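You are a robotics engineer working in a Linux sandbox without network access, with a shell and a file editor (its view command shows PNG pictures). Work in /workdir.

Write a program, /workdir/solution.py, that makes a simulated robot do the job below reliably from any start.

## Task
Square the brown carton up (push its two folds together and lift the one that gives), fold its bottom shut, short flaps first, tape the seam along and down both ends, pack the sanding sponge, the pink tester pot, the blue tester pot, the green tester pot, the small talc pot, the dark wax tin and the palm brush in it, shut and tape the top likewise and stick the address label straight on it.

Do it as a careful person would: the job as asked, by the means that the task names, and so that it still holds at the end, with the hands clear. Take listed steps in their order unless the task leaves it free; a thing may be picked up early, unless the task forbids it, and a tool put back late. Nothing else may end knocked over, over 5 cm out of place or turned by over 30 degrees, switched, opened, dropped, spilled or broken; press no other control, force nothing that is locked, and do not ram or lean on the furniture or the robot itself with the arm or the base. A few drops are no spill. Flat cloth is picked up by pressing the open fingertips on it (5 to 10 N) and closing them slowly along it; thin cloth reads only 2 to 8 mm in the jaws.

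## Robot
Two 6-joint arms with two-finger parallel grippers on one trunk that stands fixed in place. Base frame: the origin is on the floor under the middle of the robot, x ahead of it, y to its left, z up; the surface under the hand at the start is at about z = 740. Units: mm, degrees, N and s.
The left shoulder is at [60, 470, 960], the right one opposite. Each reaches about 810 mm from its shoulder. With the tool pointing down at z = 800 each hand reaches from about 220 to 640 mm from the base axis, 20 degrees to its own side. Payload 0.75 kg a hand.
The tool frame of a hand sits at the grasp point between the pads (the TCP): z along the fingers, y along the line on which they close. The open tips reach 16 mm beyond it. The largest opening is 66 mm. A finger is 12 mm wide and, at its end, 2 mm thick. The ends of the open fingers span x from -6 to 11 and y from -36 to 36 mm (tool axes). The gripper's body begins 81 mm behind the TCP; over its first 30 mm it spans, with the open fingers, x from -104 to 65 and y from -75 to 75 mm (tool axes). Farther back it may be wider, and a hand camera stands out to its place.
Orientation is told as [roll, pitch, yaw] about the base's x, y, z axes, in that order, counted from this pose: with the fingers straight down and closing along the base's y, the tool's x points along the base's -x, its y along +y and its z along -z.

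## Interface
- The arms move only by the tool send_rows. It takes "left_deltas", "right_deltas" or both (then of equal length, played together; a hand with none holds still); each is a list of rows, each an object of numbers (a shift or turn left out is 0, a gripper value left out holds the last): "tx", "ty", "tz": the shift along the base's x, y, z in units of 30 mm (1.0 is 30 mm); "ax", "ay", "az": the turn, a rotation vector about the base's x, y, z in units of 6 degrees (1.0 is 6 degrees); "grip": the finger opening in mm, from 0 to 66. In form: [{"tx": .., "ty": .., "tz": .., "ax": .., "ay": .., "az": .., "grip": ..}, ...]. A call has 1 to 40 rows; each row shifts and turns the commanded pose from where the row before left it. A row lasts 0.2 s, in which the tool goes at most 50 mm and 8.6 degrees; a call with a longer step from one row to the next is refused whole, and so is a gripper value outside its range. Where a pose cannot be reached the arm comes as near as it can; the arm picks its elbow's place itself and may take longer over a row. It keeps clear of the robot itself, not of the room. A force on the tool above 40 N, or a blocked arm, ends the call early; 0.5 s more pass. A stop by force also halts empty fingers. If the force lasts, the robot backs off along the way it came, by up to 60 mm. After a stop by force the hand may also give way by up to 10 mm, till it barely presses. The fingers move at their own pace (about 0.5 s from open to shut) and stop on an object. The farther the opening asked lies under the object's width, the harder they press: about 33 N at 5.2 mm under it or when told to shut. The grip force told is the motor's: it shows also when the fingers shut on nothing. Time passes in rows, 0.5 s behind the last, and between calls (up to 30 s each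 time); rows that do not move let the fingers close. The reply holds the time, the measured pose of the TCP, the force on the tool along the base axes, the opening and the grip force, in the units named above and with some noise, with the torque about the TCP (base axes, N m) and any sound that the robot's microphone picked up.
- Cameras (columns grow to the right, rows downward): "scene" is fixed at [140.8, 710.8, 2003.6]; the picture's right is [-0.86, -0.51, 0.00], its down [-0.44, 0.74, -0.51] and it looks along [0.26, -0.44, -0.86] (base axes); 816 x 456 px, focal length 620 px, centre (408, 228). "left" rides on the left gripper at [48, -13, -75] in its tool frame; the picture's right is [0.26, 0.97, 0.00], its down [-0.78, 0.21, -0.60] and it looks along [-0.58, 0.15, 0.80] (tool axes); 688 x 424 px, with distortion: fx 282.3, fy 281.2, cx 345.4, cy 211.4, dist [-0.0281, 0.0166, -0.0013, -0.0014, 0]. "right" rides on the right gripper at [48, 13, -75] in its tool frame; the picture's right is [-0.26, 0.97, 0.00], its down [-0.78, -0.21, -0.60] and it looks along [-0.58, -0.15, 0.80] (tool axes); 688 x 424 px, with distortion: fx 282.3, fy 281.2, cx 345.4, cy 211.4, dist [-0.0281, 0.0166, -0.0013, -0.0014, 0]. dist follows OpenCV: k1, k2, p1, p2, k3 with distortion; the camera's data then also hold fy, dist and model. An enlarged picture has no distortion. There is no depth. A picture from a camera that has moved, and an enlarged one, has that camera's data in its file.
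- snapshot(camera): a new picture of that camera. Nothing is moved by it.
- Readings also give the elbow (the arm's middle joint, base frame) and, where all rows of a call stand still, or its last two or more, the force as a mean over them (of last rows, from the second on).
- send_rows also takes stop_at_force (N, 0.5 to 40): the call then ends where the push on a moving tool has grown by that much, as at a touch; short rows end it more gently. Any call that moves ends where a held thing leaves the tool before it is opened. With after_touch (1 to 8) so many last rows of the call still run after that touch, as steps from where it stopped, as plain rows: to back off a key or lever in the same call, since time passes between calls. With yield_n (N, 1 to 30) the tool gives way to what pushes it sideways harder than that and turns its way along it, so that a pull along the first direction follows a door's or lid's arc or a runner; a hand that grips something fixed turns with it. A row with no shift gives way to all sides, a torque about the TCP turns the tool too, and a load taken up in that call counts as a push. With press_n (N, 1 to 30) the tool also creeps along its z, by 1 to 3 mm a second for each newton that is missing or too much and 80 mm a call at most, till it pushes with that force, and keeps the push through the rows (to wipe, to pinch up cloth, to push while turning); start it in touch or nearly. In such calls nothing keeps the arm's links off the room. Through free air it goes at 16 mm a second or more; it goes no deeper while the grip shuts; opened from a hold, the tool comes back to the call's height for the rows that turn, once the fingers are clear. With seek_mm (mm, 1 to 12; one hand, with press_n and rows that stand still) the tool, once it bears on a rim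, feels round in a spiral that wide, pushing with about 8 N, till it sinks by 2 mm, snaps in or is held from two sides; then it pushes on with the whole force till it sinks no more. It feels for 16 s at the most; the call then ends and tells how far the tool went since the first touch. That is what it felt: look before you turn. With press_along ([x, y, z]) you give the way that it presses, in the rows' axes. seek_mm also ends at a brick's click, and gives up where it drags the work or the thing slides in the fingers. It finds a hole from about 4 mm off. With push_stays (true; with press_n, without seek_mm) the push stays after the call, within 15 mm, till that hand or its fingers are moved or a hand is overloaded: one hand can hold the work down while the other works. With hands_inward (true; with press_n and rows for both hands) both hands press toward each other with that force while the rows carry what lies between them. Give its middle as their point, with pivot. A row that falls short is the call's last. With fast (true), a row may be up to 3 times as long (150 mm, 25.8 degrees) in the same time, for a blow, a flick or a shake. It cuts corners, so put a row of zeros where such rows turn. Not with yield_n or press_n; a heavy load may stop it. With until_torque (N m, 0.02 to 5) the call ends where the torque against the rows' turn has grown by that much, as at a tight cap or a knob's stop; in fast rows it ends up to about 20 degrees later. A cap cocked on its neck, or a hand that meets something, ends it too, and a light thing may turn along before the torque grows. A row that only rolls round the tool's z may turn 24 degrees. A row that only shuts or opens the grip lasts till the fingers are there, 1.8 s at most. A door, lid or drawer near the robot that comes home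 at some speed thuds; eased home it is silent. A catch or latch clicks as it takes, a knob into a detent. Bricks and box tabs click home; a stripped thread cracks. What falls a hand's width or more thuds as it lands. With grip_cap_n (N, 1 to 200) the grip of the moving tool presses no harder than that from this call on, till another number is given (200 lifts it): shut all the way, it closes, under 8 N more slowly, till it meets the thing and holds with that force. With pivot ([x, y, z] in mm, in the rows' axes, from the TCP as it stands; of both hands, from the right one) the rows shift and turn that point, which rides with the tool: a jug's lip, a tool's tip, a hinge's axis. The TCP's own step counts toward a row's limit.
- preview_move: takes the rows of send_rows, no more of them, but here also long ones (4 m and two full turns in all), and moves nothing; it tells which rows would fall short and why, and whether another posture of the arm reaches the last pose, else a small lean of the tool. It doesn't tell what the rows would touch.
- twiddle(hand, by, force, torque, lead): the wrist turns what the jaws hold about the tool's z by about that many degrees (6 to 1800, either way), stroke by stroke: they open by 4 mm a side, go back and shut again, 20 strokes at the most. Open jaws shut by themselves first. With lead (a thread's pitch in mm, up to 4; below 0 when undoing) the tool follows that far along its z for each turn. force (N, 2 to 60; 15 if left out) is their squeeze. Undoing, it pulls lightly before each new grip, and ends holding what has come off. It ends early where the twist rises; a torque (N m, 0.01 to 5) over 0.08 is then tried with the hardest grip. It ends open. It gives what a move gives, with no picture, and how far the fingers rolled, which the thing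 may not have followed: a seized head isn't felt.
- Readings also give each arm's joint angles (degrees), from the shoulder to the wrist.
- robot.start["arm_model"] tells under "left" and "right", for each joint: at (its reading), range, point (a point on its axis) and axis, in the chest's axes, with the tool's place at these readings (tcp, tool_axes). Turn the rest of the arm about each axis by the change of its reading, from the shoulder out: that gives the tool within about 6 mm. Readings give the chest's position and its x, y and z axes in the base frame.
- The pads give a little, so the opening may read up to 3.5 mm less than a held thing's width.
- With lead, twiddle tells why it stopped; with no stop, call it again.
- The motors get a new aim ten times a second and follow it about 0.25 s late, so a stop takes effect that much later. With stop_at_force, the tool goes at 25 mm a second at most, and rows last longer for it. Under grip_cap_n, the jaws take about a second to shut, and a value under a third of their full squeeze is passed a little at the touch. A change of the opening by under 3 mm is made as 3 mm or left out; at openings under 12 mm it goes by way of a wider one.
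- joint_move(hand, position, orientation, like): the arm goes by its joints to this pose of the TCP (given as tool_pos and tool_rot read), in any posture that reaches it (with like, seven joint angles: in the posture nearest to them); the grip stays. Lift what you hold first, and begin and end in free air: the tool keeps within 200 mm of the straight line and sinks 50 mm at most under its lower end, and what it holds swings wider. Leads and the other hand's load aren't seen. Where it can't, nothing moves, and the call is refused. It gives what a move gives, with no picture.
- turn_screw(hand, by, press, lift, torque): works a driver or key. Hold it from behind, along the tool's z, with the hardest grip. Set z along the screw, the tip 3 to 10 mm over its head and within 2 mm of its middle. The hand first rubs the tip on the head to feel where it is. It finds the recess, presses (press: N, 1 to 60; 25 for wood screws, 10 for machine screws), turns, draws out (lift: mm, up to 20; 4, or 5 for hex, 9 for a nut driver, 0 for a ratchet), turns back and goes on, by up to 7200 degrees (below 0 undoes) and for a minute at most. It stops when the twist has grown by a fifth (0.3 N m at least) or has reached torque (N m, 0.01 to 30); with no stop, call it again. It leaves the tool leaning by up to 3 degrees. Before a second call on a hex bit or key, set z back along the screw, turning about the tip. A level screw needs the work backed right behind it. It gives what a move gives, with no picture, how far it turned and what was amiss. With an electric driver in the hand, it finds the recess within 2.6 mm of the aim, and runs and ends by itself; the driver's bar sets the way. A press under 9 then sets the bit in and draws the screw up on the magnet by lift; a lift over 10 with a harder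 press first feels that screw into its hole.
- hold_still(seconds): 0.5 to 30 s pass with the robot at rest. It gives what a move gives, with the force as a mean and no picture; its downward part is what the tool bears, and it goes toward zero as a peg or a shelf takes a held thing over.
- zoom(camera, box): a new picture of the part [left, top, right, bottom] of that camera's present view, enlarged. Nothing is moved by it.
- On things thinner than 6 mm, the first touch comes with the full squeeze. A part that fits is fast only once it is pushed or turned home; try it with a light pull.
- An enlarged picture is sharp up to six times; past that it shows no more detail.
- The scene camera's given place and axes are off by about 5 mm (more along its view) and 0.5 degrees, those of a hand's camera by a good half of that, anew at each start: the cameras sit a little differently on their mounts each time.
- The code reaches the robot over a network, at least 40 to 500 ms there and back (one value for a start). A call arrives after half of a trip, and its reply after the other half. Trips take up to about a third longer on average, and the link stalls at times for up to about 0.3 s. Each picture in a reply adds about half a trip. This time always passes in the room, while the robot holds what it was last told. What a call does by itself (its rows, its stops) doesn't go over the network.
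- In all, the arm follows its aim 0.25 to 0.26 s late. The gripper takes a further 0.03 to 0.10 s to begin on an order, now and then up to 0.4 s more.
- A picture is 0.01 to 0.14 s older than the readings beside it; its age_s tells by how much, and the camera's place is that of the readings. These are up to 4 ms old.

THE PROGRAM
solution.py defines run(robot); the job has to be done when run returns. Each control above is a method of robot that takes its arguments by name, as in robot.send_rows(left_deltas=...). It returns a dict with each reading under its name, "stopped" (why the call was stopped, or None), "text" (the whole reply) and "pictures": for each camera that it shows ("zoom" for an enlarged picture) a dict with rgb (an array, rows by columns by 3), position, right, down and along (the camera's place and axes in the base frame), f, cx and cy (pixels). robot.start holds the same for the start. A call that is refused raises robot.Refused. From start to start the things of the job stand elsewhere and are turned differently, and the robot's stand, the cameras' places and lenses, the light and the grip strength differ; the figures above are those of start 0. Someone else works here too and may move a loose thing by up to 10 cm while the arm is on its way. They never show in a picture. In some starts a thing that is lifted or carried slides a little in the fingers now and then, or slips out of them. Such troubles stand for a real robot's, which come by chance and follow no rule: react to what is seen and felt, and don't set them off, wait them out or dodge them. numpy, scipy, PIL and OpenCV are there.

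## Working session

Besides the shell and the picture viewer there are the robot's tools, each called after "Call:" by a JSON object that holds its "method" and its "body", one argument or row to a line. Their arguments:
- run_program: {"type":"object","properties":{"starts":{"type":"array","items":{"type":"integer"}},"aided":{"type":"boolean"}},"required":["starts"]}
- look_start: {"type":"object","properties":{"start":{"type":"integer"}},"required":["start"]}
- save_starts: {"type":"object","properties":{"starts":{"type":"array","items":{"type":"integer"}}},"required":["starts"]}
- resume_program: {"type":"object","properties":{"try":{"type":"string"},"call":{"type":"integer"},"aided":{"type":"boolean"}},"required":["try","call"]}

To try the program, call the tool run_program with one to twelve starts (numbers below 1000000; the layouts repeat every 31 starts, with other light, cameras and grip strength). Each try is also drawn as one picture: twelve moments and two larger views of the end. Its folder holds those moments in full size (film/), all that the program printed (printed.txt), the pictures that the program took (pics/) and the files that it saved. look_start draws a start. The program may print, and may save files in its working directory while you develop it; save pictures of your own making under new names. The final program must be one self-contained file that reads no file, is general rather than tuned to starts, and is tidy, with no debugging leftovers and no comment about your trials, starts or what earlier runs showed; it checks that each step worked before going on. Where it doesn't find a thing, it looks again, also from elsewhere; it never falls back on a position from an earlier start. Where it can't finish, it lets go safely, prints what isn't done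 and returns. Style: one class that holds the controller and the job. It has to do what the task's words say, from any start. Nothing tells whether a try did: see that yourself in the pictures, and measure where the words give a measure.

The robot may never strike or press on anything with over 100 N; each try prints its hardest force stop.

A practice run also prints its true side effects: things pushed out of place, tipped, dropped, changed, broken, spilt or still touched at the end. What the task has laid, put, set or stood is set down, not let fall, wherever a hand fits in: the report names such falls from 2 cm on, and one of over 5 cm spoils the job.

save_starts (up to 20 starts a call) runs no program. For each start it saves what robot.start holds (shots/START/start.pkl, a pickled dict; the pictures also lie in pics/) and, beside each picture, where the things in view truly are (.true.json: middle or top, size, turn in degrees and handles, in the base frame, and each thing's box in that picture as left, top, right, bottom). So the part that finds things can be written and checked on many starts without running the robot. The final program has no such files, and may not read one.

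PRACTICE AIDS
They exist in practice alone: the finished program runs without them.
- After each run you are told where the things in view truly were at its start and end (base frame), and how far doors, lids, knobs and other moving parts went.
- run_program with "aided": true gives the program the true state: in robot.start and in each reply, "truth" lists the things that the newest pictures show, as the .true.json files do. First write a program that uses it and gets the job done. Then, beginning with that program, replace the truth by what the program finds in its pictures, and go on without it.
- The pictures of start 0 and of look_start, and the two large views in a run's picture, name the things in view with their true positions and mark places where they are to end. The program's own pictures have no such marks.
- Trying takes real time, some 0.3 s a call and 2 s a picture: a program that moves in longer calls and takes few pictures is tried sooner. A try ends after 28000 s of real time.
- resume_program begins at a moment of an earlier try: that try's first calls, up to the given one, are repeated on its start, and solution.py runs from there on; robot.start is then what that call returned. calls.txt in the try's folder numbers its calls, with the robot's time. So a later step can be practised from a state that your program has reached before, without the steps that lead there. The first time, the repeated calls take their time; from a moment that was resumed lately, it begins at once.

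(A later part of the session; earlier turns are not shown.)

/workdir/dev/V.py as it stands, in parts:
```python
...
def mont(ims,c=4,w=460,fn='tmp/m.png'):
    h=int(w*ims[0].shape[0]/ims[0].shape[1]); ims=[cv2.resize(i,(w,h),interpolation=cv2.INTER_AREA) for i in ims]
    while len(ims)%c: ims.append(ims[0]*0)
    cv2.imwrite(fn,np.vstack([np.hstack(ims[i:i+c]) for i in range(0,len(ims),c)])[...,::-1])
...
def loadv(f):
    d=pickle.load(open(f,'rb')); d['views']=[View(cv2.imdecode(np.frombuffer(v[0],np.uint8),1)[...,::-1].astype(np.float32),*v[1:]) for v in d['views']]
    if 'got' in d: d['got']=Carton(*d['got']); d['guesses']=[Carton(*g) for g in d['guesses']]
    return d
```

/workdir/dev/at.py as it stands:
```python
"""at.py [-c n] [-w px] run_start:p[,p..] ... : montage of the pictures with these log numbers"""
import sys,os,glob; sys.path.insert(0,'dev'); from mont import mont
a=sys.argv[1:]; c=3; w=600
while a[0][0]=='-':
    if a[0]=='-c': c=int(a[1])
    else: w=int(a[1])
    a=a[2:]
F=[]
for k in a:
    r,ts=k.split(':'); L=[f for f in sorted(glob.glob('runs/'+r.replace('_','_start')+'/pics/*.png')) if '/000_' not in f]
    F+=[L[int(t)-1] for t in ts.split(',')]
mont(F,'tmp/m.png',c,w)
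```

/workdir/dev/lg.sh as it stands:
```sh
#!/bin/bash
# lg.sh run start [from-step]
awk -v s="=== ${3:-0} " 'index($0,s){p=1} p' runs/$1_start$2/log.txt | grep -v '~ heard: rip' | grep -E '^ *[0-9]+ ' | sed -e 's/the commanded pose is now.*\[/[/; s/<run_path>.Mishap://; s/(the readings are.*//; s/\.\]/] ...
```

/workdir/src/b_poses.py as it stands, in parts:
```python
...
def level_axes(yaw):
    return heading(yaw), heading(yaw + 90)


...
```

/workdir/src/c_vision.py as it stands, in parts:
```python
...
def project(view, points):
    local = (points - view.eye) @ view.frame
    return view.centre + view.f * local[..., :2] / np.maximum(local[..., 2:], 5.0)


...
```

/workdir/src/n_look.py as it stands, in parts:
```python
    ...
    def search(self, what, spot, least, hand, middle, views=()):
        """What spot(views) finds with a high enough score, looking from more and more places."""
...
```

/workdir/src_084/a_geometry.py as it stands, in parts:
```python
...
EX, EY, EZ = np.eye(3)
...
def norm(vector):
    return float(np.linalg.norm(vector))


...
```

View /workdir/tmp/m.png

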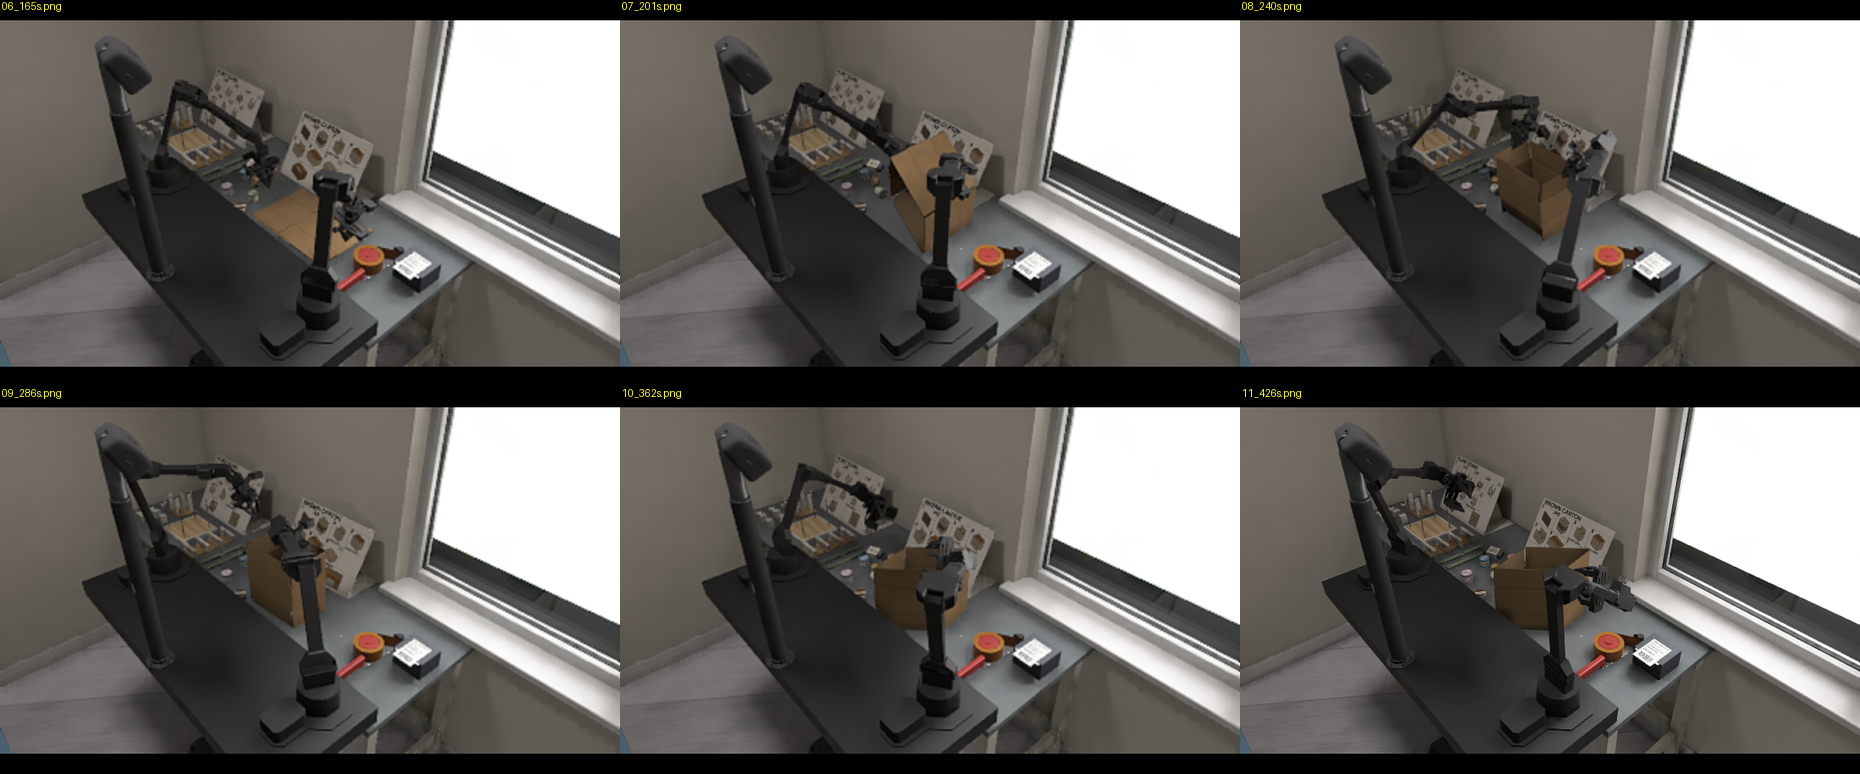

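```bash
cd /workdir; awk '$1>=108 && $1<=128' runs/085_start2/trace.txt | cut -c1-200; echo; awk '$2>=255 && $2<=292' runs/085_start7/trace.txt | grep -E 'crease|carry' | cut -c1-200; echo; for f in runs/08[0-5]_start*/log.txt; do grep -B1 '=== 4' $f | head -1 | sed "s|^|$(echo $f | cut -d/ -f2) |" | cut -c1-150; done
```

```text
109 261 approach/swing:1000 n17 | l [351 162 1045] e[-9 -5 -0] F[4 -4 5] g56 | r [342 -106 1032] e[-19 11 -14] F[6 10 4] g56 
113 265 crease_short_f/carry_by_short:1463 n6 | l [349 146 982] e[-10 -3 -1] F[-1 2 2] g56 | r [341 -88 965] e[-20 11 -18] F[-1 -4 0] g56 
114 266 carry_by_short/settle:920 n1 | l [360 150 985] e[0 1 2] F[6 -9 2] g56 | r [366 -98 985] e[5 2 2] F[6 10 2] g56 
115 267 carry_by_short/settle:920 n1 | l [360 150 984] e[0 0 1] F[6 -7 2] g56 | r [361 -100 983] e[-0 0 -0] F[7 12 2] g56 
116 269 pinch_flaps/grip:942 n3 | l [360 150 983] e[0 0 1] F[4 -5 1] g2 | r [360 -100 983] e[-1 -0 -0] F[5 10 1] g2 
117 271 crease_short_f/carry_by_short:1467 n4 | l [368 144 984] e[-2 -1 1] F[2 -3 6] g2 | r [368 -107 984] e[-2 -2 1] F[2 5 2] g2 
118 272 <module>/crease_short_f:1501 n3 | l [375 133 987] e[5 4 6] F[-5 11 4] g6 | r [368 -119 982] e[-2 -5 1] F[6 6 1] g3 
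119 276 <module>/crease_short_f:1503 n16 | l [374 128 985] e[4 2 4] F[6 -5 6] g9 
120 278 crease_short_f/grip:942 n3 | l [372 128 983] e[2 1 2] F[5 -6 3] g30 
121 281 <module>/crease_short_f:1505 n10 | l [370 219 1067] e[-0 -1 1] F[6 -4 3] g30 
122 286 <module>/crease_short_f:1503 n24 | r [366 -84 990] e[-4 3 9] F[6 12 6] g8 
123 288 crease_short_f/grip:942 n3 | r [365 -87 985] e[-5 -1 3] F[6 10 2] g30 
124 291 <module>/crease_short_f:1505 n11 | r [366 -180 1071] e[-4 -1 5] F[7 6 3] g30 
125 294 tour/swing:1000 n13 | l [321 184 1060] e[-0 0 1] F[7 -4 1] g66 | r [415 -225 1065] e[-4 -2 1] F[-10 -1 -2] g66 

135 259 crease_short_f/carry_by_short:1463 n6 | l [325 172 984] e[1 0 2] F[2 -0 4] g56 | r [328 -80 982] e[0 -2 -0] F[-3 -7 -2] g56 
136 260 carry_by_short/settle:920 n1 | r [327 -76 985] e[-1 1 2] F[-4 -9 -2] g56 
137 261 carry_by_short/settle:920 n1 | r [328 -76 985] e[0 1 2] F[-2 -2 2] g56 
139 264 crease_short_f/carry_by_short:1467 n6 | l [370 172 983] e[0 0 1] F[0 -1 5] g2 | r [368 -77 984] e[-2 1 1] F[1 1 7] g3 
140 266 <module>/crease_short_f:1501 n3 | l [371 156 983] e[1 0 2] F[-5 8 -0] g2 | r [370 -86 982] e[-0 1 1] F[5 8 2] g3 
141 269 <module>/crease_short_f:1503 n16 | l [369 152 982] e[-1 -1 0] F[6 -11  2] g2 
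142 271 crease_short_f/grip:942 n3 | l [369 153 980] e[-1 -0 -1] F[6 -9 2] g30 
143 274 <module>/crease_short_f:1505 n11 | l [368 247 1068] e[-2 1 2] F[6 -5 3] g30 
144 279 <module>/crease_short_f:1503 n24 | r [374 -59 982] e[4 0 1] F[8 15 5] g3 
145 281 crease_short_f/grip:942 n3 | r [372 -59 981] e[2 0 -1] F[5 9 1] g30 
146 283 <module>/crease_short_f:1505 n10 | r [371 -153 1065] e[1 -1 -1] F[6 8 4] g30 

080_start0  228  find v8 [382.  22.] -87 sk 87 [10. 15.  0. -1.] sh 0.49 | [378.  23. 881.] yaw -87 V- tilt 0 th 86 lb12 rb12
080_start1  227  find v8 [368.  18.] -87 sk 87 [14. 13. -1. -1.] sh 0.52 | [366.  18. 881.] yaw -87 V- tilt 0 th 87 lb12 rb12
080_start11  296  find v8 [367.  16.] -81 sk 79 [13. 17. -1. -1.] sh 0.49 | [365.  16. 881.] yaw -81 V- tilt 0 th 78 lb13 rb16
080_start13  256  find v8 [387.  20.] -87 sk 87 [11. 14.  0.  1.] sh 0.47 | [385.  20. 881.] yaw -87 V- tilt 0 th 86 lb12 rb12
080_start15  351  find v13 [370.  20.] -89 sk 89 [14. 12. -0. -0.] sh 0.49 | [368.  20. 881.] yaw -89 V- tilt 0 th 88 lb15 rb12
080_start19  358  find v8 [358.  20.] -86 sk 85 [15. 16. -1. -1.] sh 0.49 | [358.  21. 881.] yaw -86 V- tilt 0 th 85 lb15 rb15
080_start3  278  find v6 [363.  21.] -88 sk 87 [12. 13. -0. -1.] sh 0.43 | [362.  21. 881.] yaw -88 V- tilt 0 th 86 lb12 rb12
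080_start4  320  find v8 [366.  17.] -88 sk 88 [11. 14.  2.  0.] sh 0.45 | [364.  18. 881.] yaw -88 V- tilt 0 th 87 lb12 rb12
080_start6  290  find v8 [367.  22.] -87 sk 87 [13. 15.  1.  0.] sh 0.40 | [367.  23. 881.] yaw -87 V- tilt 0 th 87 lb13 rb12
080_start9  251  find v6 [364.  24.] -86 sk 87 [12. 10. -1.  1.] sh 0.33 | [362.  22. 881.] yaw -87 V- tilt 0 th 85 lb12 rb12
082_start13  392  find v16 [388.  20.] -87 sk 87 [11. 14.  0.  0.] sh 0.45 | [385.  21. 881.] yaw -87 V- tilt 0 th 86 lb12 rb12
082_start19  365  find v10 [393.  33.] -102 sk 98 [-3.  1. -1. 27.] sh 0.36 | [395.  35. 881.] yaw -102 V- tilt 0 th 99 bb25 lb-4
083_start0  255  find v8 [385.  21.] -83 sk 84 [10. 15. -0. -1.] sh 0.53 | [381.  23. 881.] yaw -84 V- tilt 0 th 83 lb12 rb12
083_start11  303  find v8 [384.  18.] -87 sk 87 [14. 10. -0. -1.] sh 0.49 | [381.  19. 881.] yaw -87 V- tilt 0 th 86 lb15 rb12
083_start13  256  find v8 [389.  23.] -88 sk 88 [12. 14.  0.  1.] sh 0.41 | [387.  23. 881.] yaw -88 V- tilt 0 th 88 lb13 rb12
083_start19  384  find v9 [359.  20.] -88 sk 87 [16. 15. -8. -3.] sh 0.44 | [359.  21. 881.] yaw -88 V- tilt 0 th 87 fb-8 bb-3 lb15 rb15
083_start3  281  find v6 [363.  22.] -88 sk 87 [12. 12.  0. -0.] sh 0.46 | [361.  21. 881.] yaw -87 V- tilt 0 th 86 lb12 rb12
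083_start4  317  find v8 [363.  19.] -86 sk 86 [15. 14.  2. -2.] sh 0.40 | [363.  19. 881.] yaw -87 V- tilt 0 th 86 lb15 rb12
083_start6  291  find v8 [370.  19.] -88 sk 87 [13. 14.  2.  2.] sh 0.33 | [368.  19. 881.] yaw -88 V- tilt 0 th 87 lb12 rb12
083_start9  263  find v6 [369.  23.] -88 sk 88 [12. 12. -2.  1.] sh 0.34 | [366.  23. 881.] yaw -88 V- tilt 0 th 87 lb12 rb12
084_start1  229  find v8 [368.  21.] -87 sk 87 [13. 13. -1. -1.] sh 0.54 | [367.  21. 881.] yaw -87 V- tilt 0 th 87 lb13 rb12
084_start10  266  find v8 [371.  21.] -86 sk 87 [12. 13. -1.  1.] sh 0.45 | [370.  21. 881.] yaw -86 V- tilt 0 th 86 lb13 rb12
084_start14  252  find v6 [357.  23.] -84 sk 86 [10. 18. -1. -2.] sh 0.41 | [356.  22. 881.] yaw -84 V- tilt 0 th 84 lb13 rb15
084_start15  262  find v8 [365.  20.] -87 sk 87 [17. 12. -0.  0.] sh 0.45 | [363.  20. 881.] yaw -86 V- tilt 0 th 86 lb16 rb11
084_start16  326  find v9 [368.  16.] -85 sk 89 [12. 18. -1.  1.] sh 0.35 | [365.  19. 881.] yaw -85 V- tilt 0 th 86 lb12 rb16
084_start18  234  find v6 [348.  24.] -82 sk 81 [12. 19. -2.  1.] sh 0.45 | [345.  24. 881.] yaw -83 V- tilt 0 th 81 lb12 rb16
084_start2  290  find v8 [367.  25.] -88 sk 87 [12. 14.  2. -0.] sh 0.35 | [366.  24. 881.] yaw -88 V- tilt 0 th 86 lb12 rb11
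084_start5  251  find v9 [366.  20.] -87 sk 88 [10. 14.  2.  1.] sh 0.37 | [364.  21. 881.] yaw -88 V- tilt 0 th 87 lb12 rb11
084_start7  247  find v8 [362.  48.] -86 sk 85 [12. 12.  1.  1.] sh 0.48 | [359.  47. 881.] yaw -86 V- tilt 0 th 84 lb12 rb11
084_start8  271  find v8 [364.  22.] -87 sk 87 [12. 13.  2.  0.] sh 0.33 | [364.  22. 881.] yaw -87 V- tilt 0 th 86 lb13 rb12
085_start1  267  find v10 [365.  21.] -87 sk 87 [13. 14.  1. -1.] sh 0.50 | [364.  22. 881.] yaw -87 V- tilt 0 th 86 lb13 rb12
085_start10  250  find v8 [365.  17.] -87 sk 87 [14. 14.  1.  1.] sh 0.47 | [362.  18. 881.] yaw -87 V- tilt 0 th 86 lb15 rb12
085_start12  229  find v6 [365.  26.] -88 sk 89 [15. 13.  1. -0.] sh 0.40 | [362.  24. 881.] yaw -89 V- tilt 0 th 88 lb14 rb12
085_start14  274  find v8 [356.  22.] -85 sk 85 [11. 17. -0. -2.] sh 0.46 | [357.  20. 881.] yaw -84 V- tilt 0 th 85 lb13 rb14
085_start15  268  find v8 [355.  20.] -84 sk 85 [14. 17. -2.  1.] sh 0.38 | [353.  20. 881.] yaw -84 V- tilt 0 th 83 lb15 rb16
085_start16  294  find v8 [365.  19.] -87 sk 86 [12. 15.  1.  0.] sh 0.40 | [363.  19. 881.] yaw -86 V- tilt 0 th 85 lb13 rb11
085_start17  313  find v9 [359.  20.] -83 sk 83 [14. 17. -7. -3.] sh 0.40 | [359.  21. 881.] yaw -83 V- tilt 0 th 83 fb-8 bb-3 lb15 rb16
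085_start18  246  find v6 [353.  22.] -85 sk 84 [12. 22. -2.  2.] sh 0.39 | [350.  23. 881.] yaw -86 V- tilt 0 th 84 lb13 rb18
085_start2  294  find v8 [356.  40.] -87 sk 87 [-1.  0.  2.  3.] sh 0.37 | [357.  40. 881.] yaw -86 V- tilt 0 th 86 bb3 rb-3
085_start5  255  find v9 [371.  19.] -87 sk 87 [10. 15.  1.  1.] sh 0.44 | [368.  21. 881.] yaw -88 V- tilt 0 th 87 lb12 rb11
085_start7  286  find v9 [364.  50.] -86 sk 85 [14. 11.  1. -1.] sh 0.46 | [362.  47. 881.] yaw -86 V- tilt 0 th 84 lb12 rb11
085_start8  302  find v8 [365.  24.] -87 sk 88 [13. 14.  2.  0.] sh 0.34 | [364.  24. 881.] yaw -87 V- tilt 0 th 87 lb13 rb12
```

```bash
cd /workdir; for s in 14 1 5; do echo "--- $s"; dev/lg.sh 085 $s 1 | awk '/=== 2/{exit} {print}' | cut -c1-150; done; dev/lg.sh 085 12 0 | grep -E 'pink|reloc'; dev/lg.sh 085 17 2 | head -24
```

```text
--- 14
 89 === 1 square the carton up: call 38 real 109 cpu 11
 89 --- push: call 38
 104 approach v1 [445 65] -91 sk 1 sh 0.37 | [442 68 747] yaw -90 N+ tilt 0 th 2 
 111 down l [415 292 738] err [-1 0 -2] F [-1 1 4] gap 0.0 r [411 -156 743] err [2 -1 3] F [-6 -6 8] gap 0.0
 115 touch l [420 280 739] err [4 3 -1] F [-8 10 3] gap 0.0 r [416 -140 745] err [6 -1 5] F [-2 -10 3] gap 0.0
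 119 22 l [422 281 739] err [7 3 -1] F [-4 25 0] gap 0.0 r [420 -137 779] err [10 -1 9] F [-1 -24 -6] gap 0.0
 121 20 l [422 280 739] err [6 3 -1] F [-3 22 -3] gap 0.0 r [422 -134 807] err [13 -5 9] F [0 -21 -4] gap 0.0
 123 23 l [422 280 739] err [6 3 -1] F [-1 24 -2] gap 0.0 r [423 -133 808] err [14 -5 10] F [-1 -25 -2] gap 0.0
 125 24 l [422 280 739] err [6 3 -1] F [0 23 -2] gap 0.0 r [424 -133 809] err [14 -5 11] F [0 -24 -2] gap 0.0
 127 >> trouble p27 [447 69 756] yaw -90 N+ tilt 0 th 9 
 127 !! LET GO neither fold gives ['square_up', 'push_folds', 'push_folds']
 141 find v2 [447 73] -90 sk 3 sh 0.48 | [447 73 748] yaw -89 N+ tilt 0 th 3 
 141 --- push: call 60
 150 approach v3 [449 71] -90 sk 2 sh 0.36 | [447 73 748] yaw -89 N+ tilt 0 th 3 
 158 down l [415 298 738] err [-1 1 -2] F [-1 2 7] gap 0.0 r [415 -152 743] err [-3 -2 3] F [-4 -2 5] gap 0.0
 162 touch l [420 285 739] err [3 3 -1] F [-5 8 2] gap 0.0 r [419 -136 746] err [1 -2 6] F [-4 -11 2] gap 0.0
 165 22 l [422 285 740] err [6 3 -0] F [-6 23 -0] gap 0.0 r [426 -128 788] err [8 4 18] F [0 -22 -2] gap 0.0
 168 20 l [423 284 740] err [7 2 0] F [0 18 -1] gap 0.0 r [424 -119 816] err [6 6 18] F [-1 -19 1] gap 0.0
 200 find v4 [440 54] -87 sk 88 sh 0.43 | [440 54 829] yaw -86 N+ tilt 0 th 88 
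--- 1
 79 === 1 square the carton up: call 39 real 108 cpu 13
 95 approach v1 [412 -73] -75 sk 2 sh 0.40 | [412 -73 748] yaw -76 N+ tilt 0 th 2 
 102 dragged l [428 71 754] err [3 -2 -5] F [-9 8 7] gap 0.0 r [439 -229 754] err [14 -2 -5] F [5 2 5] gap 0.0
 107 find v2 [432 -81] -89 sk 2 sh 0.52 | [432 -80 748] yaw -89 N+ tilt 0 th 2 
 107 --- push: call 52
 112 approach v3 [433 -80] -89 sk 2 sh 0.41 | [432 -80 747] yaw -89 N+ tilt 0 th 2 
 119 down l [399 145 742] err [-0 2 2] F [-1 0 5] gap 0.0 r [405 -303 745] err [-1 1 5] F [-1 1 5] gap 0.0
 122 touch l [401 131 743] err [2 3 3] F [-5 11 2] gap 0.0 r [409 -290 746] err [4 -2 6] F [-6 -11 5] gap 0.0
 126 22 l [402 131 743] err [2 3 3] F [-2 24 -1] gap 0.0 r [414 -289 781] err [9 -3 11] F [-0 -22 -6] gap 0.0
 128 20 l [402 131 743] err [2 3 3] F [-5 23 -2] gap 0.0 r [412 -285 808] err [8 -8 10] F [-0 -22 -3] gap 0.0
 130 23 l [402 131 743] err [2 3 3] F [-4 27 -2] gap 0.0 r [414 -285 810] err [9 -7 12] F [-2 -26 -3] gap 0.0
 132 24 l [402 131 743] err [3 3 3] F [-6 29 -2] gap 0.0 r [414 -285 810] err [9 -7 12] F [-1 -25 -1] gap 0.0
 134 >> trouble p33 [436 -84 755] yaw -89 N+ tilt 1 th 8 
 134 !! LET GO neither fold gives ['square_up', 'push_folds', 'push_folds']
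 144 find v4 [432 -81] -89 sk 2 sh 0.51 | [432 -80 747] yaw -89 N+ tilt 0 th 2 
 144 --- push: call 74
 150 approach v5 [433 -80] -89 sk 2 sh 0.36 | [432 -80 747] yaw -89 N+ tilt 0 th 2 
 155 down l [397 144 742] err [-1 1 2] F [-2 3 9] gap 0.0 r [406 -303 742] err [-0 2 2] F [0 -1 7] gap 0.0
 159 touch l [401 133 742] err [3 6 2] F [-8 16 5] gap 0.0 r [410 -290 742] err [3 -1 2] F [-4 -9 2] gap 0.0
 162 22 l [403 131 742] err [5 4 2] F [-5 29 1] gap 0.0 r [414 -286 779] err [8 -1 9] F [-1 -25 -1] gap 0.0
 165 20 l [403 131 742] err [5 3 2] F [-2 22 -0] gap 0.0 r [414 -277 808] err [8 1 9] F [-2 -19 1] gap 0.0
 194 find v6 [427 -102] -86 sk 88 sh 0.47 | [426 -103 829] yaw -86 N+ tilt 0 th 87 
--- 5
 73 === 1 square the carton up: call 39 real 105 cpu 13
 73 --- push: call 39
 88 approach v1 [422 63] -92 sk 2 sh 0.33 | [421 63 747] yaw -92 N+ tilt 0 th 2 
 93 down l [397 287 741] err [1 -1 1] F [-2 2 4] gap 0.0 r [385 -160 742] err [-1 -1 2] F [-2 -1 10] gap 0.0
 96 touch l [401 268 744] err [5 -4 4] F [-6 6 5] gap 0.0 r [388 -145 742] err [2 -2 2] F [-6 -11 2] gap 0.0
 100 22 l [399 248 750] err [3 -25 10] F [1 8 7] gap 0.0 r [379 -121 780] err [-7 19 10] F [-1 -12 -8] gap 0.0
 102 20 l [399 248 752] err [3 -25 12] F [-5 11 12] gap 0.0 r [378 -117 804] err [-8 16 6] F [-0 -12 -7] gap 0.0
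 132 find v2 [419 62] -94 sk 2 sh 0.51 | [420 62 747] yaw -95 N+ tilt 0 th 2 
 132 >> trouble p30 [420 62 748] yaw -95 N+ tilt 0 th 2 
 132 !! LET GO the carton has not stayed square ['square_up']
 139 find v3 [420 62] -94 sk 2 sh 0.52 | [420 62 748] yaw -95 N+ tilt 0 th 2 
 139 --- push: call 68
 144 approach v4 [421 62] -95 sk 2 sh 0.32 | [420 62 747] yaw -95 N+ tilt 0 th 2 
 149 down l [405 287 738] err [-1 -1 -2] F [-1 0 4] gap 0.0 r [372 -160 742] err [-1 -1 2] F [-1 -1 7] gap 0.0
 153 touch l [409 275 739] err [3 2 -1] F [-7 10 3] gap 0.0 r [375 -143 744] err [1 -1 4] F [-7 -13 3] gap 0.0
 156 22 l [410 275 739] err [5 2 -1] F [-1 25 0] gap 0.0 r [378 -141 777] err [4 -1 8] F [-3 -25 -7] gap 0.0
 158 20 l [411 273 739] err [5 1 -1] F [0 19 0] gap 0.0 r [380 -128 812] err [5 4 14] F [-2 -20 -1] gap 0.0
 188 find v5 [413 46] -91 sk 88 sh 0.31 | [413 44 829] yaw -91 N+ tilt 0 th 88 
 75 pink tester pot [336 324] 0 sc 0.62 err [-1 -1] 
 99 relocate blue tester pot [439.9 323.6 784 ] [364.4 574.6 784 ] 38.09
 207 === 2 stand it bottom up: call 87 real 245 cpu 16
 207 tilt 52 [370 0 936.5] 6.22
 214 approach v5 [412 7] -85 sk 93 sh 0.27 | [411 16 829] yaw -85 N+ tilt 0 th 88 
 225 pinched l [298 126 833] err [1 0 -1] F [-0 0 5] gap 2.5 r [324 -115 835] err [2 2 1] F [2 5 0] gap 2.6
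 225 !! limit left [30.5 48.2 39.5 46.4 126.6 37.6] ['persist', 'persist', 'stand', 'move']
 225 !! limit right [30.5 48.2 39.5 46.4 126.6 37.6] ['persist', 'persist', 'stand', 'move']
 231 !! limit left [30.5 48.2 39.5 46.4 126.6 37.6] ['work', 'persist', 'persist', 'stand']
 231 !! limit right [30.5 48.2 39.5 46.4 126.6 37.6] ['work', 'persist', 'persist', 'stand']
 232 !! limit left [30.5 48.1 40.2 46 126.1 37 ] ['persist', 'persist', 'stand', 'move']
 232 !! limit right [30.5 48.1 40.2 46 126.1 37 ] ['persist', 'persist', 'stand', 'move']
 234 !! short left row 1 (row 1: joint 5 at its end (1 is at the shoulder); short by 0.0 mm and 3.0 degrees) ['work', 'persist', 'persist', 'stand']
 245 find v6 [371 -3] -89 sk 88 [-8 -6 2 25] sh 0.41 | [372 -2 881] yaw -88 V- tilt 0 th 88 bb24 lb-8 rb-7
 245 === 3 crease the bottom's short flaps: call 108 real 296 cpu 18
 264 !! limit left [40.9 45.9 17 25.1 91.7 138.8] ['crease_short_flaps', 'free_short_flaps', 'bend_long_flaps_out', 'move']
 273 find v7 [377 11] -104 sk 95 [-6 -6 -7 -3] sh 0.48 | [377 12 882] yaw -103 V- tilt 0 th 95 fb-8 bb-4 lb-6 rb-7
 279 approach v8 [377 12] -104 sk 94 [-3 -7 -7 -3] sh 0.34 | [377 12 882] yaw -103 V- tilt 0 th 95 fb-8 bb-4 lb-6 rb-7
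 287 pinched l [410 133 985] err [3 0 2] F [-2 3 -1] gap 2.3 r [348 -108 983] err [0 1 -0] F [1 2 4] gap 2.4
 313 find v9 [359 20] -83 sk 83 [14 17 -7 -3] sh 0.40 | [359 21 881] yaw -83 V- tilt 0 th 83 fb-8 bb-3 lb15 rb16
 313 === 4 shut and tape the bottom: call 138 real 369 cpu 19
 319 approach v10 [359 21] -84 sk 84 [17 16 -8 -3] sh 0.40 | [359 21 881] yaw -83 V- tilt 0 th 83 fb-8 bb-3 lb15 rb16
 358 tucked l [348 106 879] err [1 -5 1] F [-1 0 1] gap 40.0 r [368 -64 881] err [-1 6 3] F [-3 -0 2] gap 40.0
 369 find v11 [360 20] -83 sk 89 [88 91 -7 -3] sh 0.37 | [360 20 881] yaw -83 V- tilt 0 th 88 fb-8 bb-4 lb92 rb90
 369 taping spot 387 -25 -30 31.21
 369 slant 20 33
```

```bash
cd /workdir; dev/lg.sh 085 10 4 | grep -E 'roller|taped|tape seen|!!|snap|taping|gauge' | cut -c1-150; python3 dev/at.py -c 3 -w 620 085_10:76,77,78,79,80,81
```

```text
 302 taping spot 380 -40 -30 33.44
 377 gauge [-1.3 1.5 0.1 -0.9 -2.1 -0.6] [0.1 0.2 0.2]
 377 gauged roller [165 7 -43] err [1 -1 -1] g22.0 TRUE 159,-36 lean 9/11 box [1 -4] p66
 384 press roller [125 1 -58] err [3 1 -6] g22.7 TRUE 135,-55 lean 9/5 box [0 -5] p67
 392 above roller [101 1 28] err [-0 1 1] g22.0 TRUE 96,31 lean 3/4 box [0 -4] p68
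 394 landed roller [96 2 8] err [-3 -0 -4] g22.0 TRUE 92,12 lean 3/4 box [0 -4] p69
 398 50 roller [54 2 8] err [4 -3 -4] g22.0 TRUE 48,11 lean 9/11 box [1 -5] p70
 415 -95 roller [-102 -2 4] err [-7 -5 -9] g22.3 TRUE -102,10 lean 50/48 box [1 -5] p71
 417 -115 roller [-134 -3 -5] err [-19 -7 -18] g22.0 TRUE -145,-11 lean 46/49 box [1 -6] p72
 419 -130 roller [-145 -5 -15] err [-15 -9 -27] g22.0 TRUE -152,-14 lean 47/49 box [1 -6] p73
 421 past roller [-160 -5 -14] err [-14 -9 -26] g22.0 TRUE -166,-14 lean 49/50 box [1 -6] p74
 425 ready roller [-143 0 -11] err [0 0 1] g22.0 TRUE -150,-13 lean 59/60 box [1 -5] p75
 427 push roller [-130 2 -17] err [6 2 -5] g22.0 TRUE -138,-20 lean 58/61 box [1 -6] p76
 428 below roller [-127 3 -15] err [4 3 -3] g22.3 TRUE -138,-21 lean 57/61 box [1 -6] p77
 430 -34 roller [-124 3 -36] err [7 3 -2] g22.3 TRUE -138,-44 lean 54/59 box [1 -6] p78
 434 down roller [-117 2 -55] err [7 2 -3] g23.0 TRUE -138,-69 lean 47/54 box [1 -6] p79
 434 ~ heard: snap
 443 off roller [-169 1 43] err [1 1 -2] g23.0 TRUE -197,39 lean 19/26 box [1 -6] p80
 469 taped True ['rip', 'rip', 'rip', 'rip', 'rip', 'rip', 'rip', 'rip', 'rip', 'snap']
 475 tape seen [0.2 0 nan]
 475 !! LET GO the tape has not taken ['seal']
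 521 gauge [-2.7 -0.9 -0.3 1.1 -4.4 0.5] [0.2 0.4 0.2]
 521 gauged roller [164 12 -44] err [-0 -1 -0] g22.0 TRUE 161,-38 lean 10/9 box [1 -3] p98
 528 press roller [120 2 -59] err [0 2 -7] g23.4 TRUE 136,-55 lean 12/5 box [1 -3] p99
 535 above roller [98 1 27] err [-2 1 0] g22.0 TRUE 91,31 lean 3/4 box [1 -3] p100
 537 landed roller [95 2 9] err [-3 -0 -4] g22.0 TRUE 88,12 lean 3/4 box [1 -3] p101
 541 50 roller [51 3 9] err [1 -2 -4] g22.0 TRUE 43,12 lean 10/10 box [1 -3] p102
 558 -95 roller [-101 -2 3] err [-6 -5 -10] g22.3 TRUE -100,10 lean 50/48 box [1 -2] p103
 560 -115 roller [-122 -2 3] err [-7 -6 -10] g22.3 TRUE -121,10 lean 54/51 box [1 -2] p104
 562 -130 roller [-144 -4 -15] err [-14 -8 -28] g22.0 TRUE -149,-16 lean 49/49 box [1 -2] p105
 564 past roller [-160 -5 -17] err [-15 -9 -29] g22.0 TRUE -167,-17 lean 49/49 box [1 -2] p106
 568 ready roller [-144 -1 -11] err [-1 -1 1] g22.0 TRUE -149,-10 lean 60/60 box [1 -2] p107
 570 push roller [-130 3 -14] err [6 3 -3] g22.0 TRUE -138,-18 lean 59/61 box [1 -2] p108
 572 below roller [-126 4 -15] err [2 4 -3] g22.3 TRUE -137,-22 lean 58/60 box [1 -2] p109
 574 -34 roller [-124 5 -36] err [3 5 -2] g22.3 TRUE -137,-44 lean 55/58 box [1 -2] p110
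 578 down roller [-114 3 -55] err [6 3 -3] g23.8 TRUE -139,-71 lean 47/54 box [1 -2] p111
 578 ~ heard: snap
 588 off roller [-169 1 45] err [1 1 -0] g23.8 TRUE -199,40 lean 18/26 box [1 -2] p112
 614 taped True ['rip', 'rip', 'rip', 'rip', 'rip', 'rip', 'rip', 'rip', 'rip', 'snap']
 620 tape seen [0.2 0 nan]
 620 !! LET GO the tape has not taken ['seal']
```

View /workdir/tmp/m.png

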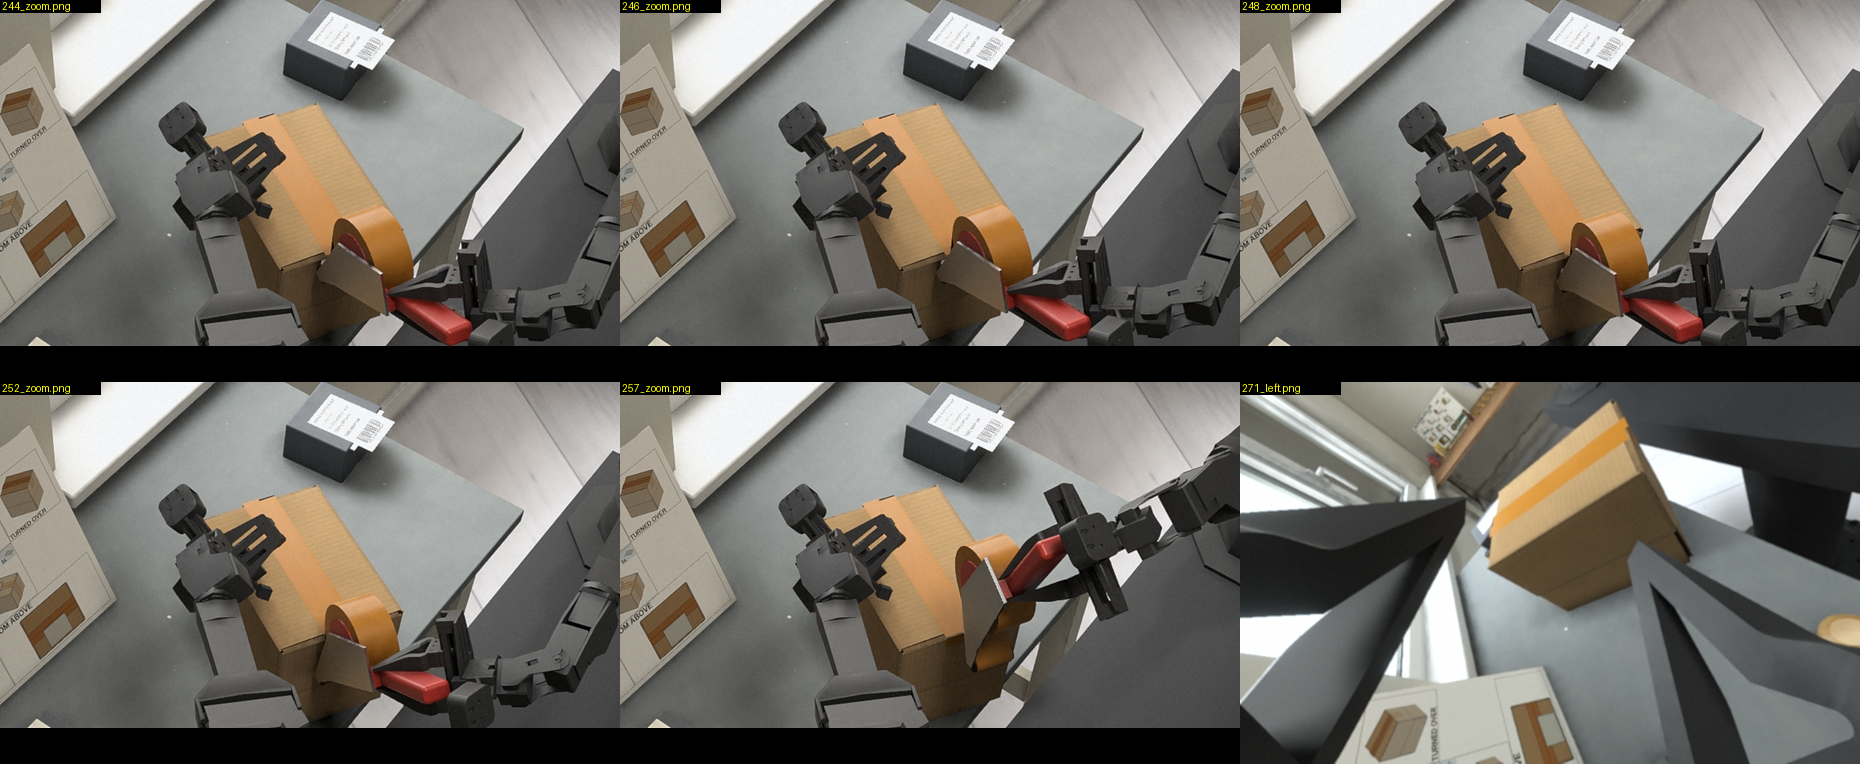

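```bash
cd /workdir; cat src/d_find.py | grep -n "def tape_seen" -A28; ls runs/085_start10/*.pkl | tail -8;  ls runs/085_start18/*.pkl | tail -3; ls runs/085_start12/*.pkl | tail -3; python3 - <<'E'
exec(open('dev/V.py').read())
import re
ims=[]
for S in (10,18,12,8):
    L=open(f'runs/085_start{S}/log.txt').read().split('\n')
    ns=[int(re.search(r' v(\d+) ',L[i-1]).group(1)) for i,l in enumerate(L) if 'tape seen' in l]
    for n in ns:
        d=loadv(f'runs/085_start{S}/v{n:03d}_find.pkl'); c=d['got']; u,v=level_axes(c.yaw)
        for w in d['views']:
            p=project(w,c.rim-123*u-20*EZ); k=w.f/norm(c.rim-123*u-w.eye)*90
            im=cv2.warpAffine(w.rgb.clip(0,255).astype(np.uint8),np.array([[150/k,0,150-p[0]*150/k],[0,150/k,150-p[1]*150/k]]),(300,300))
            ims.append(im)
mont(ims,6,300)
E
```

```text
171:def tape_seen(views, carton):
172-    """How much more orange than the card beside it the seam is, and the middle of either end; nan for what no view shows."""
173-    top, (u, v) = carton.rim + 3.5 * EZ, level_axes(carton.yaw)
174-    faces = [(EZ, top + np.outer(np.linspace(-110, 110, 12), u))]
175-    faces += [(end * u, top + end * CORNER[0] * u - np.outer(np.linspace(14, 36, 6), EZ)) for end in (-1, 1)]
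176-    found = []
177-    for normal, points in faces:
178-        gains = []
179-        for view in views:
180-            strip, *beside = (brownness(sample(view.rgb, project(view, points + aside * v))) for aside in (0, -55, 55))
181-            shown = np.minimum(strip, np.max(beside, axis=0)) > 0.08
182-            if unit(view.eye - points[0]) @ normal > 0.2 and shown.mean() > 0.6:
183-                gains.append(np.median((strip - np.max(beside, axis=0))[shown]))
184-        found.append(max(gains, default=np.nan))
185-    return np.array(found)
runs/085_start10/v012_find.pkl
runs/085_start10/v013_gauge.pkl
runs/085_start10/v014_find.pkl
runs/085_start10/v015_find.pkl
runs/085_start10/v016_approach.pkl
runs/085_start10/v017_find.pkl
runs/085_start10/v018_gauge.pkl
runs/085_start10/v019_find.pkl
runs/085_start18/v010_find.pkl
runs/085_start18/v011_gauge.pkl
runs/085_start18/v012_find.pkl
runs/085_start12/v010_find.pkl
runs/085_start12/v011_gauge.pkl
runs/085_start12/v012_find.pkl
```

View /workdir/tmp/m.png

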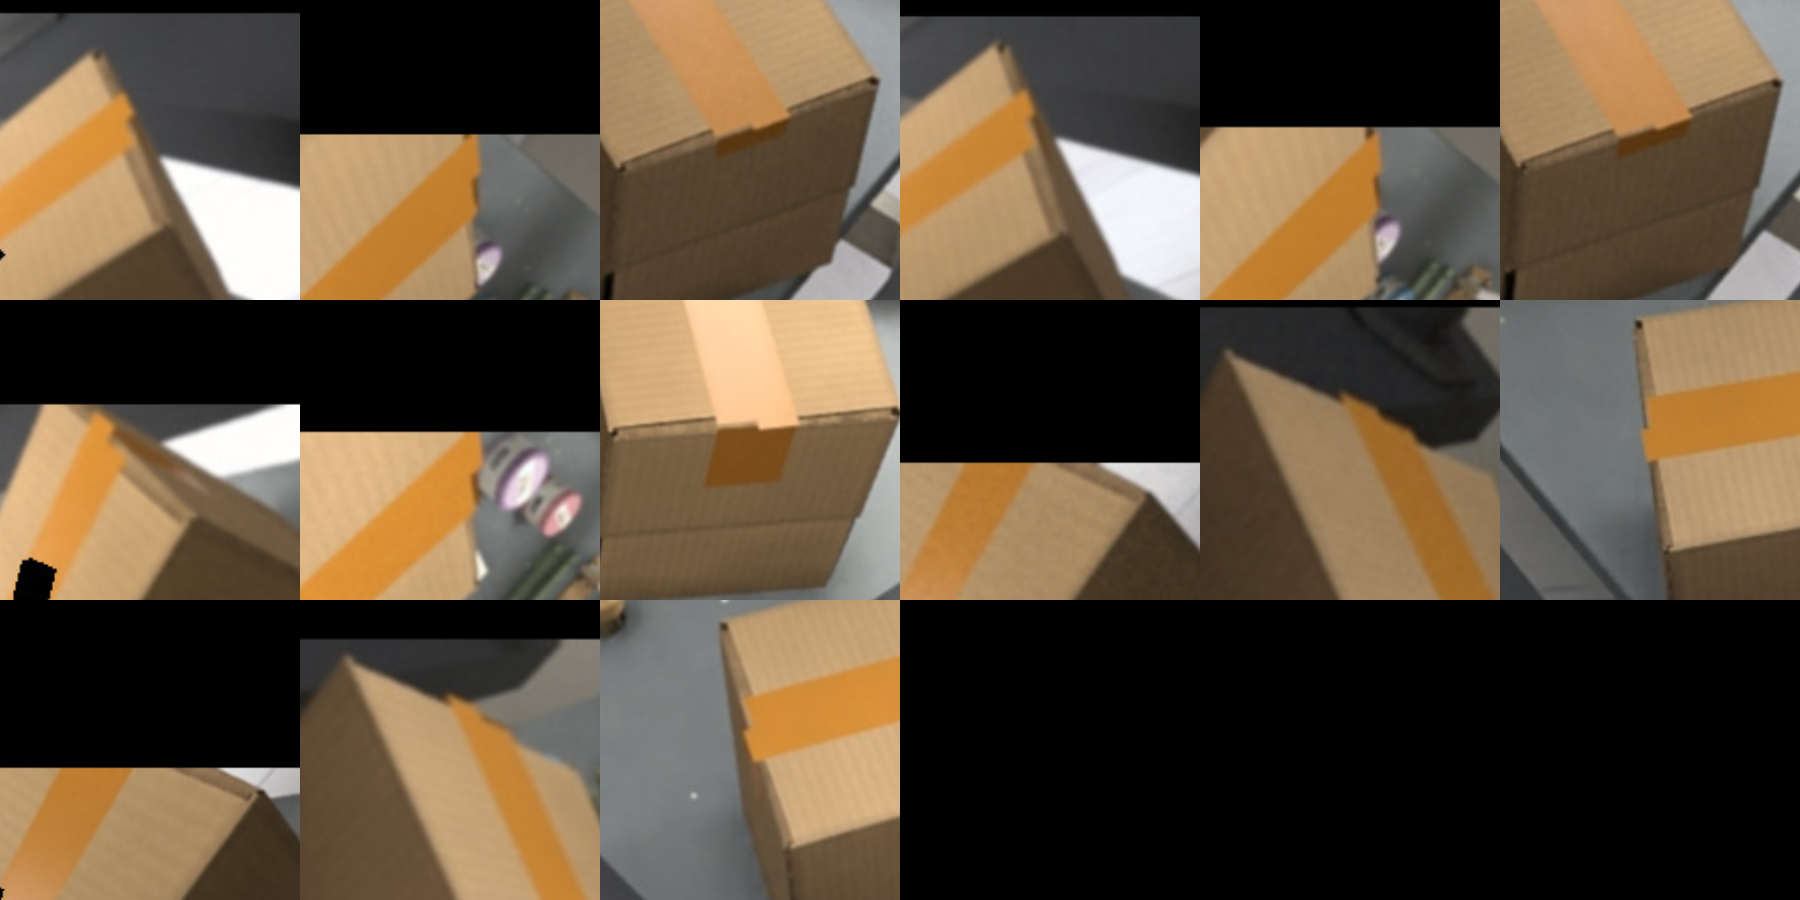

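```bash
cd /workdir; for s in 1 17 18 8 12 10 14 15 16 5; do echo "--- $s"; sed -n '/ready roller/,/off roller/p' runs/085_start$s/log.txt | awk '/heard/{printf "%s ",$4; next} {sub(/err.*\] g/,"g"); sub(/box.*/,""); $1=""; print}' | tr -d '\n' | sed 's/\. */ /g; s/roller//g; s/TRUE/T/g; s/off [^p]*ready/\n ready/g' | cut -c1-420; echo; done; awk '$2>=421 && $2<=436' runs/085_start10/trace.txt | cut -c1-140;  awk '$2>=416 && $2<=431' runs/085_start18/trace.txt | cut -c1-140
```

```text
--- 1
 ready  [-145 1 -13 ] g21 8 T -151,-13 lean 60/60rip  push  [-131 -0 -18 ] g21 8 T -138,-18 lean 60/60 below  [-131 1 -19 ] g21 8 T -139,-20 lean 59/60rip  -34  [-131 1 -39 ] g21 8 T -138,-39 lean 57/58rip  down  [-131 2 -60 ] g21 8 T -138,-60 lean 53/54snap  off  [-171 -1 38 ] g21 8 T -181,39 lean 24/26

--- 17
 ready  [-144 -1 -11 ] g21 8 T -146,-7 lean 60/60rip  push  [-134 3 -18 ] g21 8 T -138,-17 lean 59/60 below  [-134 3 -18 ] g21 8 T -138,-17 lean 59/60rip  -34  [-133 4 -38 ] g21 8 T -138,-37 lean 57/58rip  down  [-127 4 -57 ] g22 3 T -137,-60 lean 50/54snap  
 ready  [-146 0 -10 ] g21 8 T -150,-9 lean 59/60rip  push  [-133 5 -18 ] g21 8 T -137,-17 lean 59/60 below  [-133 5 -18 ] g21 8 T -137,-17 lean 59/60rip  -34  [-133 4 -40 ] g21 8 T -137,-39 lean 57/58rip  down  [-130 4 -58 ] g22 1 T -138,-59 lean 51/54snap  off  [-169 3 40 ] g22 1 T -180,42 lean 23/26

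--- 18
 ready  [-144 -1 -11 ] g21 8 T -152,-11 lean 59/60 push  [-129 2 -15 ] g21 8 T -138,-15 lean 59/61rip  below  [-128 2 -16 ] g21 8 T -139,-19 lean 58/60rip  -34  [-127 2 -36 ] g21 8 T -137,-38 lean 56/58rip  down  [-119 2 -57 ] g22 6 T -138,-64 lean 48/54snap  off  [-169 1 42 ] g22 2 T -185,42 lean 22/26

--- 8
 ready  [-144 -0 -9 ] g21 8 T -146,-8 lean 60/60 push  [-130 3 -18 ] g22 0 T -138,-21 lean 58/60rip  below  [-129 2 -19 ] g22 0 T -137,-24 lean 58/60rip  -34  [-126 3 -40 ] g22 0 T -137,-48 lean 55/58 down  [-122 3 -56 ] g22 7 T -138,-65 lean 49/54snap  off  [-169 0 42 ] g22 7 T -187,41 lean 20/26

--- 12
 ready  [-143 -3 -9 ] g22 3 T -153,-9 lean 58/60rip  push  [-126 1 -3 ] g22 3 T -138,-5 lean 57/60 below  [-124 2 -1 ] g22 5 T -139,-6 lean 56/60 -34  [-120 2 -24 ] g23 0 T -139,-33 lean 52/58rip  down  [-115 2 -55 ] g23 5 T -137,-64 lean 47/53snap  !! limit right [ 89 3 40 8 17 -35 4 90 5 6 2] ['persist', 'seal', 'tape', 'move'] !! short right row 9 (row 9: the arm is stretched; short by 5 0 mm and 0 0 degrees) ['pe

--- 10
 ready  [-143 0 -11 ] g22 0 T -150,-13 lean 59/60rip  push  [-130 2 -17 ] g22 0 T -138,-20 lean 58/61 below  [-127 3 -15 ] g22 3 T -138,-21 lean 57/61 -34  [-124 3 -36 ] g22 3 T -138,-44 lean 54/59 down  [-117 2 -55 ] g23 0 T -138,-69 lean 47/54snap  
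 ready  [-144 -1 -11 ] g22 0 T -149,-10 lean 60/60 push  [-130 3 -14 ] g22 0 T -138,-18 lean 59/61 below  [-126 4 -15 ] g22 3 T -137,-22 lean 58/60 -34  [-124 5 -36 ] g22 3 T -137,-44 lean 55/58 down  [-114 3 -55 ] g23 8 T -139,-71 lean 47/54snap  off  [-169 1 45 ] g23 8 T -199,40 lean 18/26

--- 14
 ready  [-144 2 -9 ] g22 1 T -150,-13 lean 58/60 push  [-126 1 -15 ] g22 8 T -138,-27 lean 56/61rip  below  [-121 1 -16 ] g23 5 T -137,-33 lean 54/61rip  -34  [-120 1 -36 ] g23 5 T -139,-53 lean 52/59 down  [-119 1 -55 ] g23 5 T -138,-69 lean 47/54snap  off  [-168 -1 47 ] g23 3 T -190,43 lean 19/26

--- 15
 ready  [-145 -0 -10 ] g22 0 T -148,-10 lean 59/60rip  push  [-129 3 -16 ] g22 3 T -138,-23 lean 56/60rip  below  [-119 2 -16 ] g23 4 T -137,-32 lean 52/60rip  -34  [-118 3 -36 ] g23 4 T -138,-52 lean 50/58 down  [-115 5 -57 ] g23 8 T -140,-74 lean 44/54snap  off  [-169 -0 50 ] g23 0 T -191,45 lean 18/26

--- 16
 ready  [-145 0 -10 ] g22 0 T -154,-15 lean 58/60 push  [-128 3 -19 ] g22 1 T -138,-25 lean 58/60rip  below  [-124 2 -19 ] g22 5 T -138,-31 lean 55/60 -34  [-121 3 -41 ] g22 8 T -137,-52 lean 53/58rip  down  [-115 2 -59 ] g23 5 T -139,-75 lean 45/54snap  off  [-168 1 39 ] g23 4 T -197,36 lean 17/26

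--- 5
 ready  [-144 0 -11 ] g22 0 T -147,-11 lean 59/60 push  [-128 2 -18 ] g22 7 T -138,-26 lean 56/61rip  below  [-122 1 -18 ] g23 3 T -137,-30 lean 53/60rip  -34  [-121 2 -40 ] g23 3 T -138,-53 lean 51/58 down  [-119 1 -57 ] g23 4 T -139,-69 lean 46/54snap  off  [-168 -1 41 ] g23 2 T -186,41 lean 19/26

204 421 seal/tape:1765 n6 | r [153 113 1065] e[-8  0 -21] F[3 -14 -7] g22 
206 424 seal/tape:1767 n11 | r [146 116 1054] e[-1 -0 8] F[0 1 -1] g22 
207 425 tape/settle:920 n1 | r [147 115 1047] e[-0 -1 0] F[-0 -0 -1] g22 
209 427 seal/tape:1770 n5 | r [159 113 1040] e[5 1 -7] F[-5 7 -8] g22 
211 428 tape/bear:937 n3 | r [162 111 1042] e[4 1 -5] F[-7 19 -5] g22 
213 430 seal/tape:1774 n5 | r [167 108 1025] e[6 0 -4] F[-6 17 -5] g22 
215 432 seal/tape:1777 n5 | r [177 103 1015] e[8 -0 -5] F[-6 17 -6] g23 
216 433 seal/tape:1779 n2 | r [177 103 1015] e[8 -1 -5] F[-5 16 -6] g23 
217 434 tape/bear:937 n3 | r [184 100 1016] e[8 0 -4] F[-7 17 -6] g23 
203 416 seal/tape:1765 n6 | r [155 101 1064] e[-8 -0 -25] F[2 -14 -7] g22 
205 419 seal/tape:1767 n11 | r [148 105 1052] e[-2 -0 4] F[0 -1 -1] g22 
206 419 tape/settle:920 n1 | r [148 105 1048] e[-1 -0 -0] F[0 -2 -3] g22 
208 421 seal/tape:1770 n5 | r [163 101 1044] e[6 -0 -4] F[-6 16 -4] g22 
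210 422 tape/bear:937 n3 | r [164  99 1044] e[3 1 -4] F[-7 19 -4] g22 
212 424 seal/tape:1774 n5 | r [168  97 1028] e[3 1 -3] F[-7 18 -5] g22 
214 426 seal/tape:1777 n5 | r [180  92 1019] e[7 -0 -3] F[-7 17 -6] g22 
215 427 seal/tape:1779 n2 | r [180  92 1019] e[7 -0 -3] F[-5 18 -5] g22 
216 428 tape/bear:937 n3 | r [182  88 1019] e[4 -1 -3] F[-7 19 -5] g23 
217 429 tape/bear:937 n2 | r [184  87 1018] e[3 0 -4] F[-6 18 -5] g23 
```

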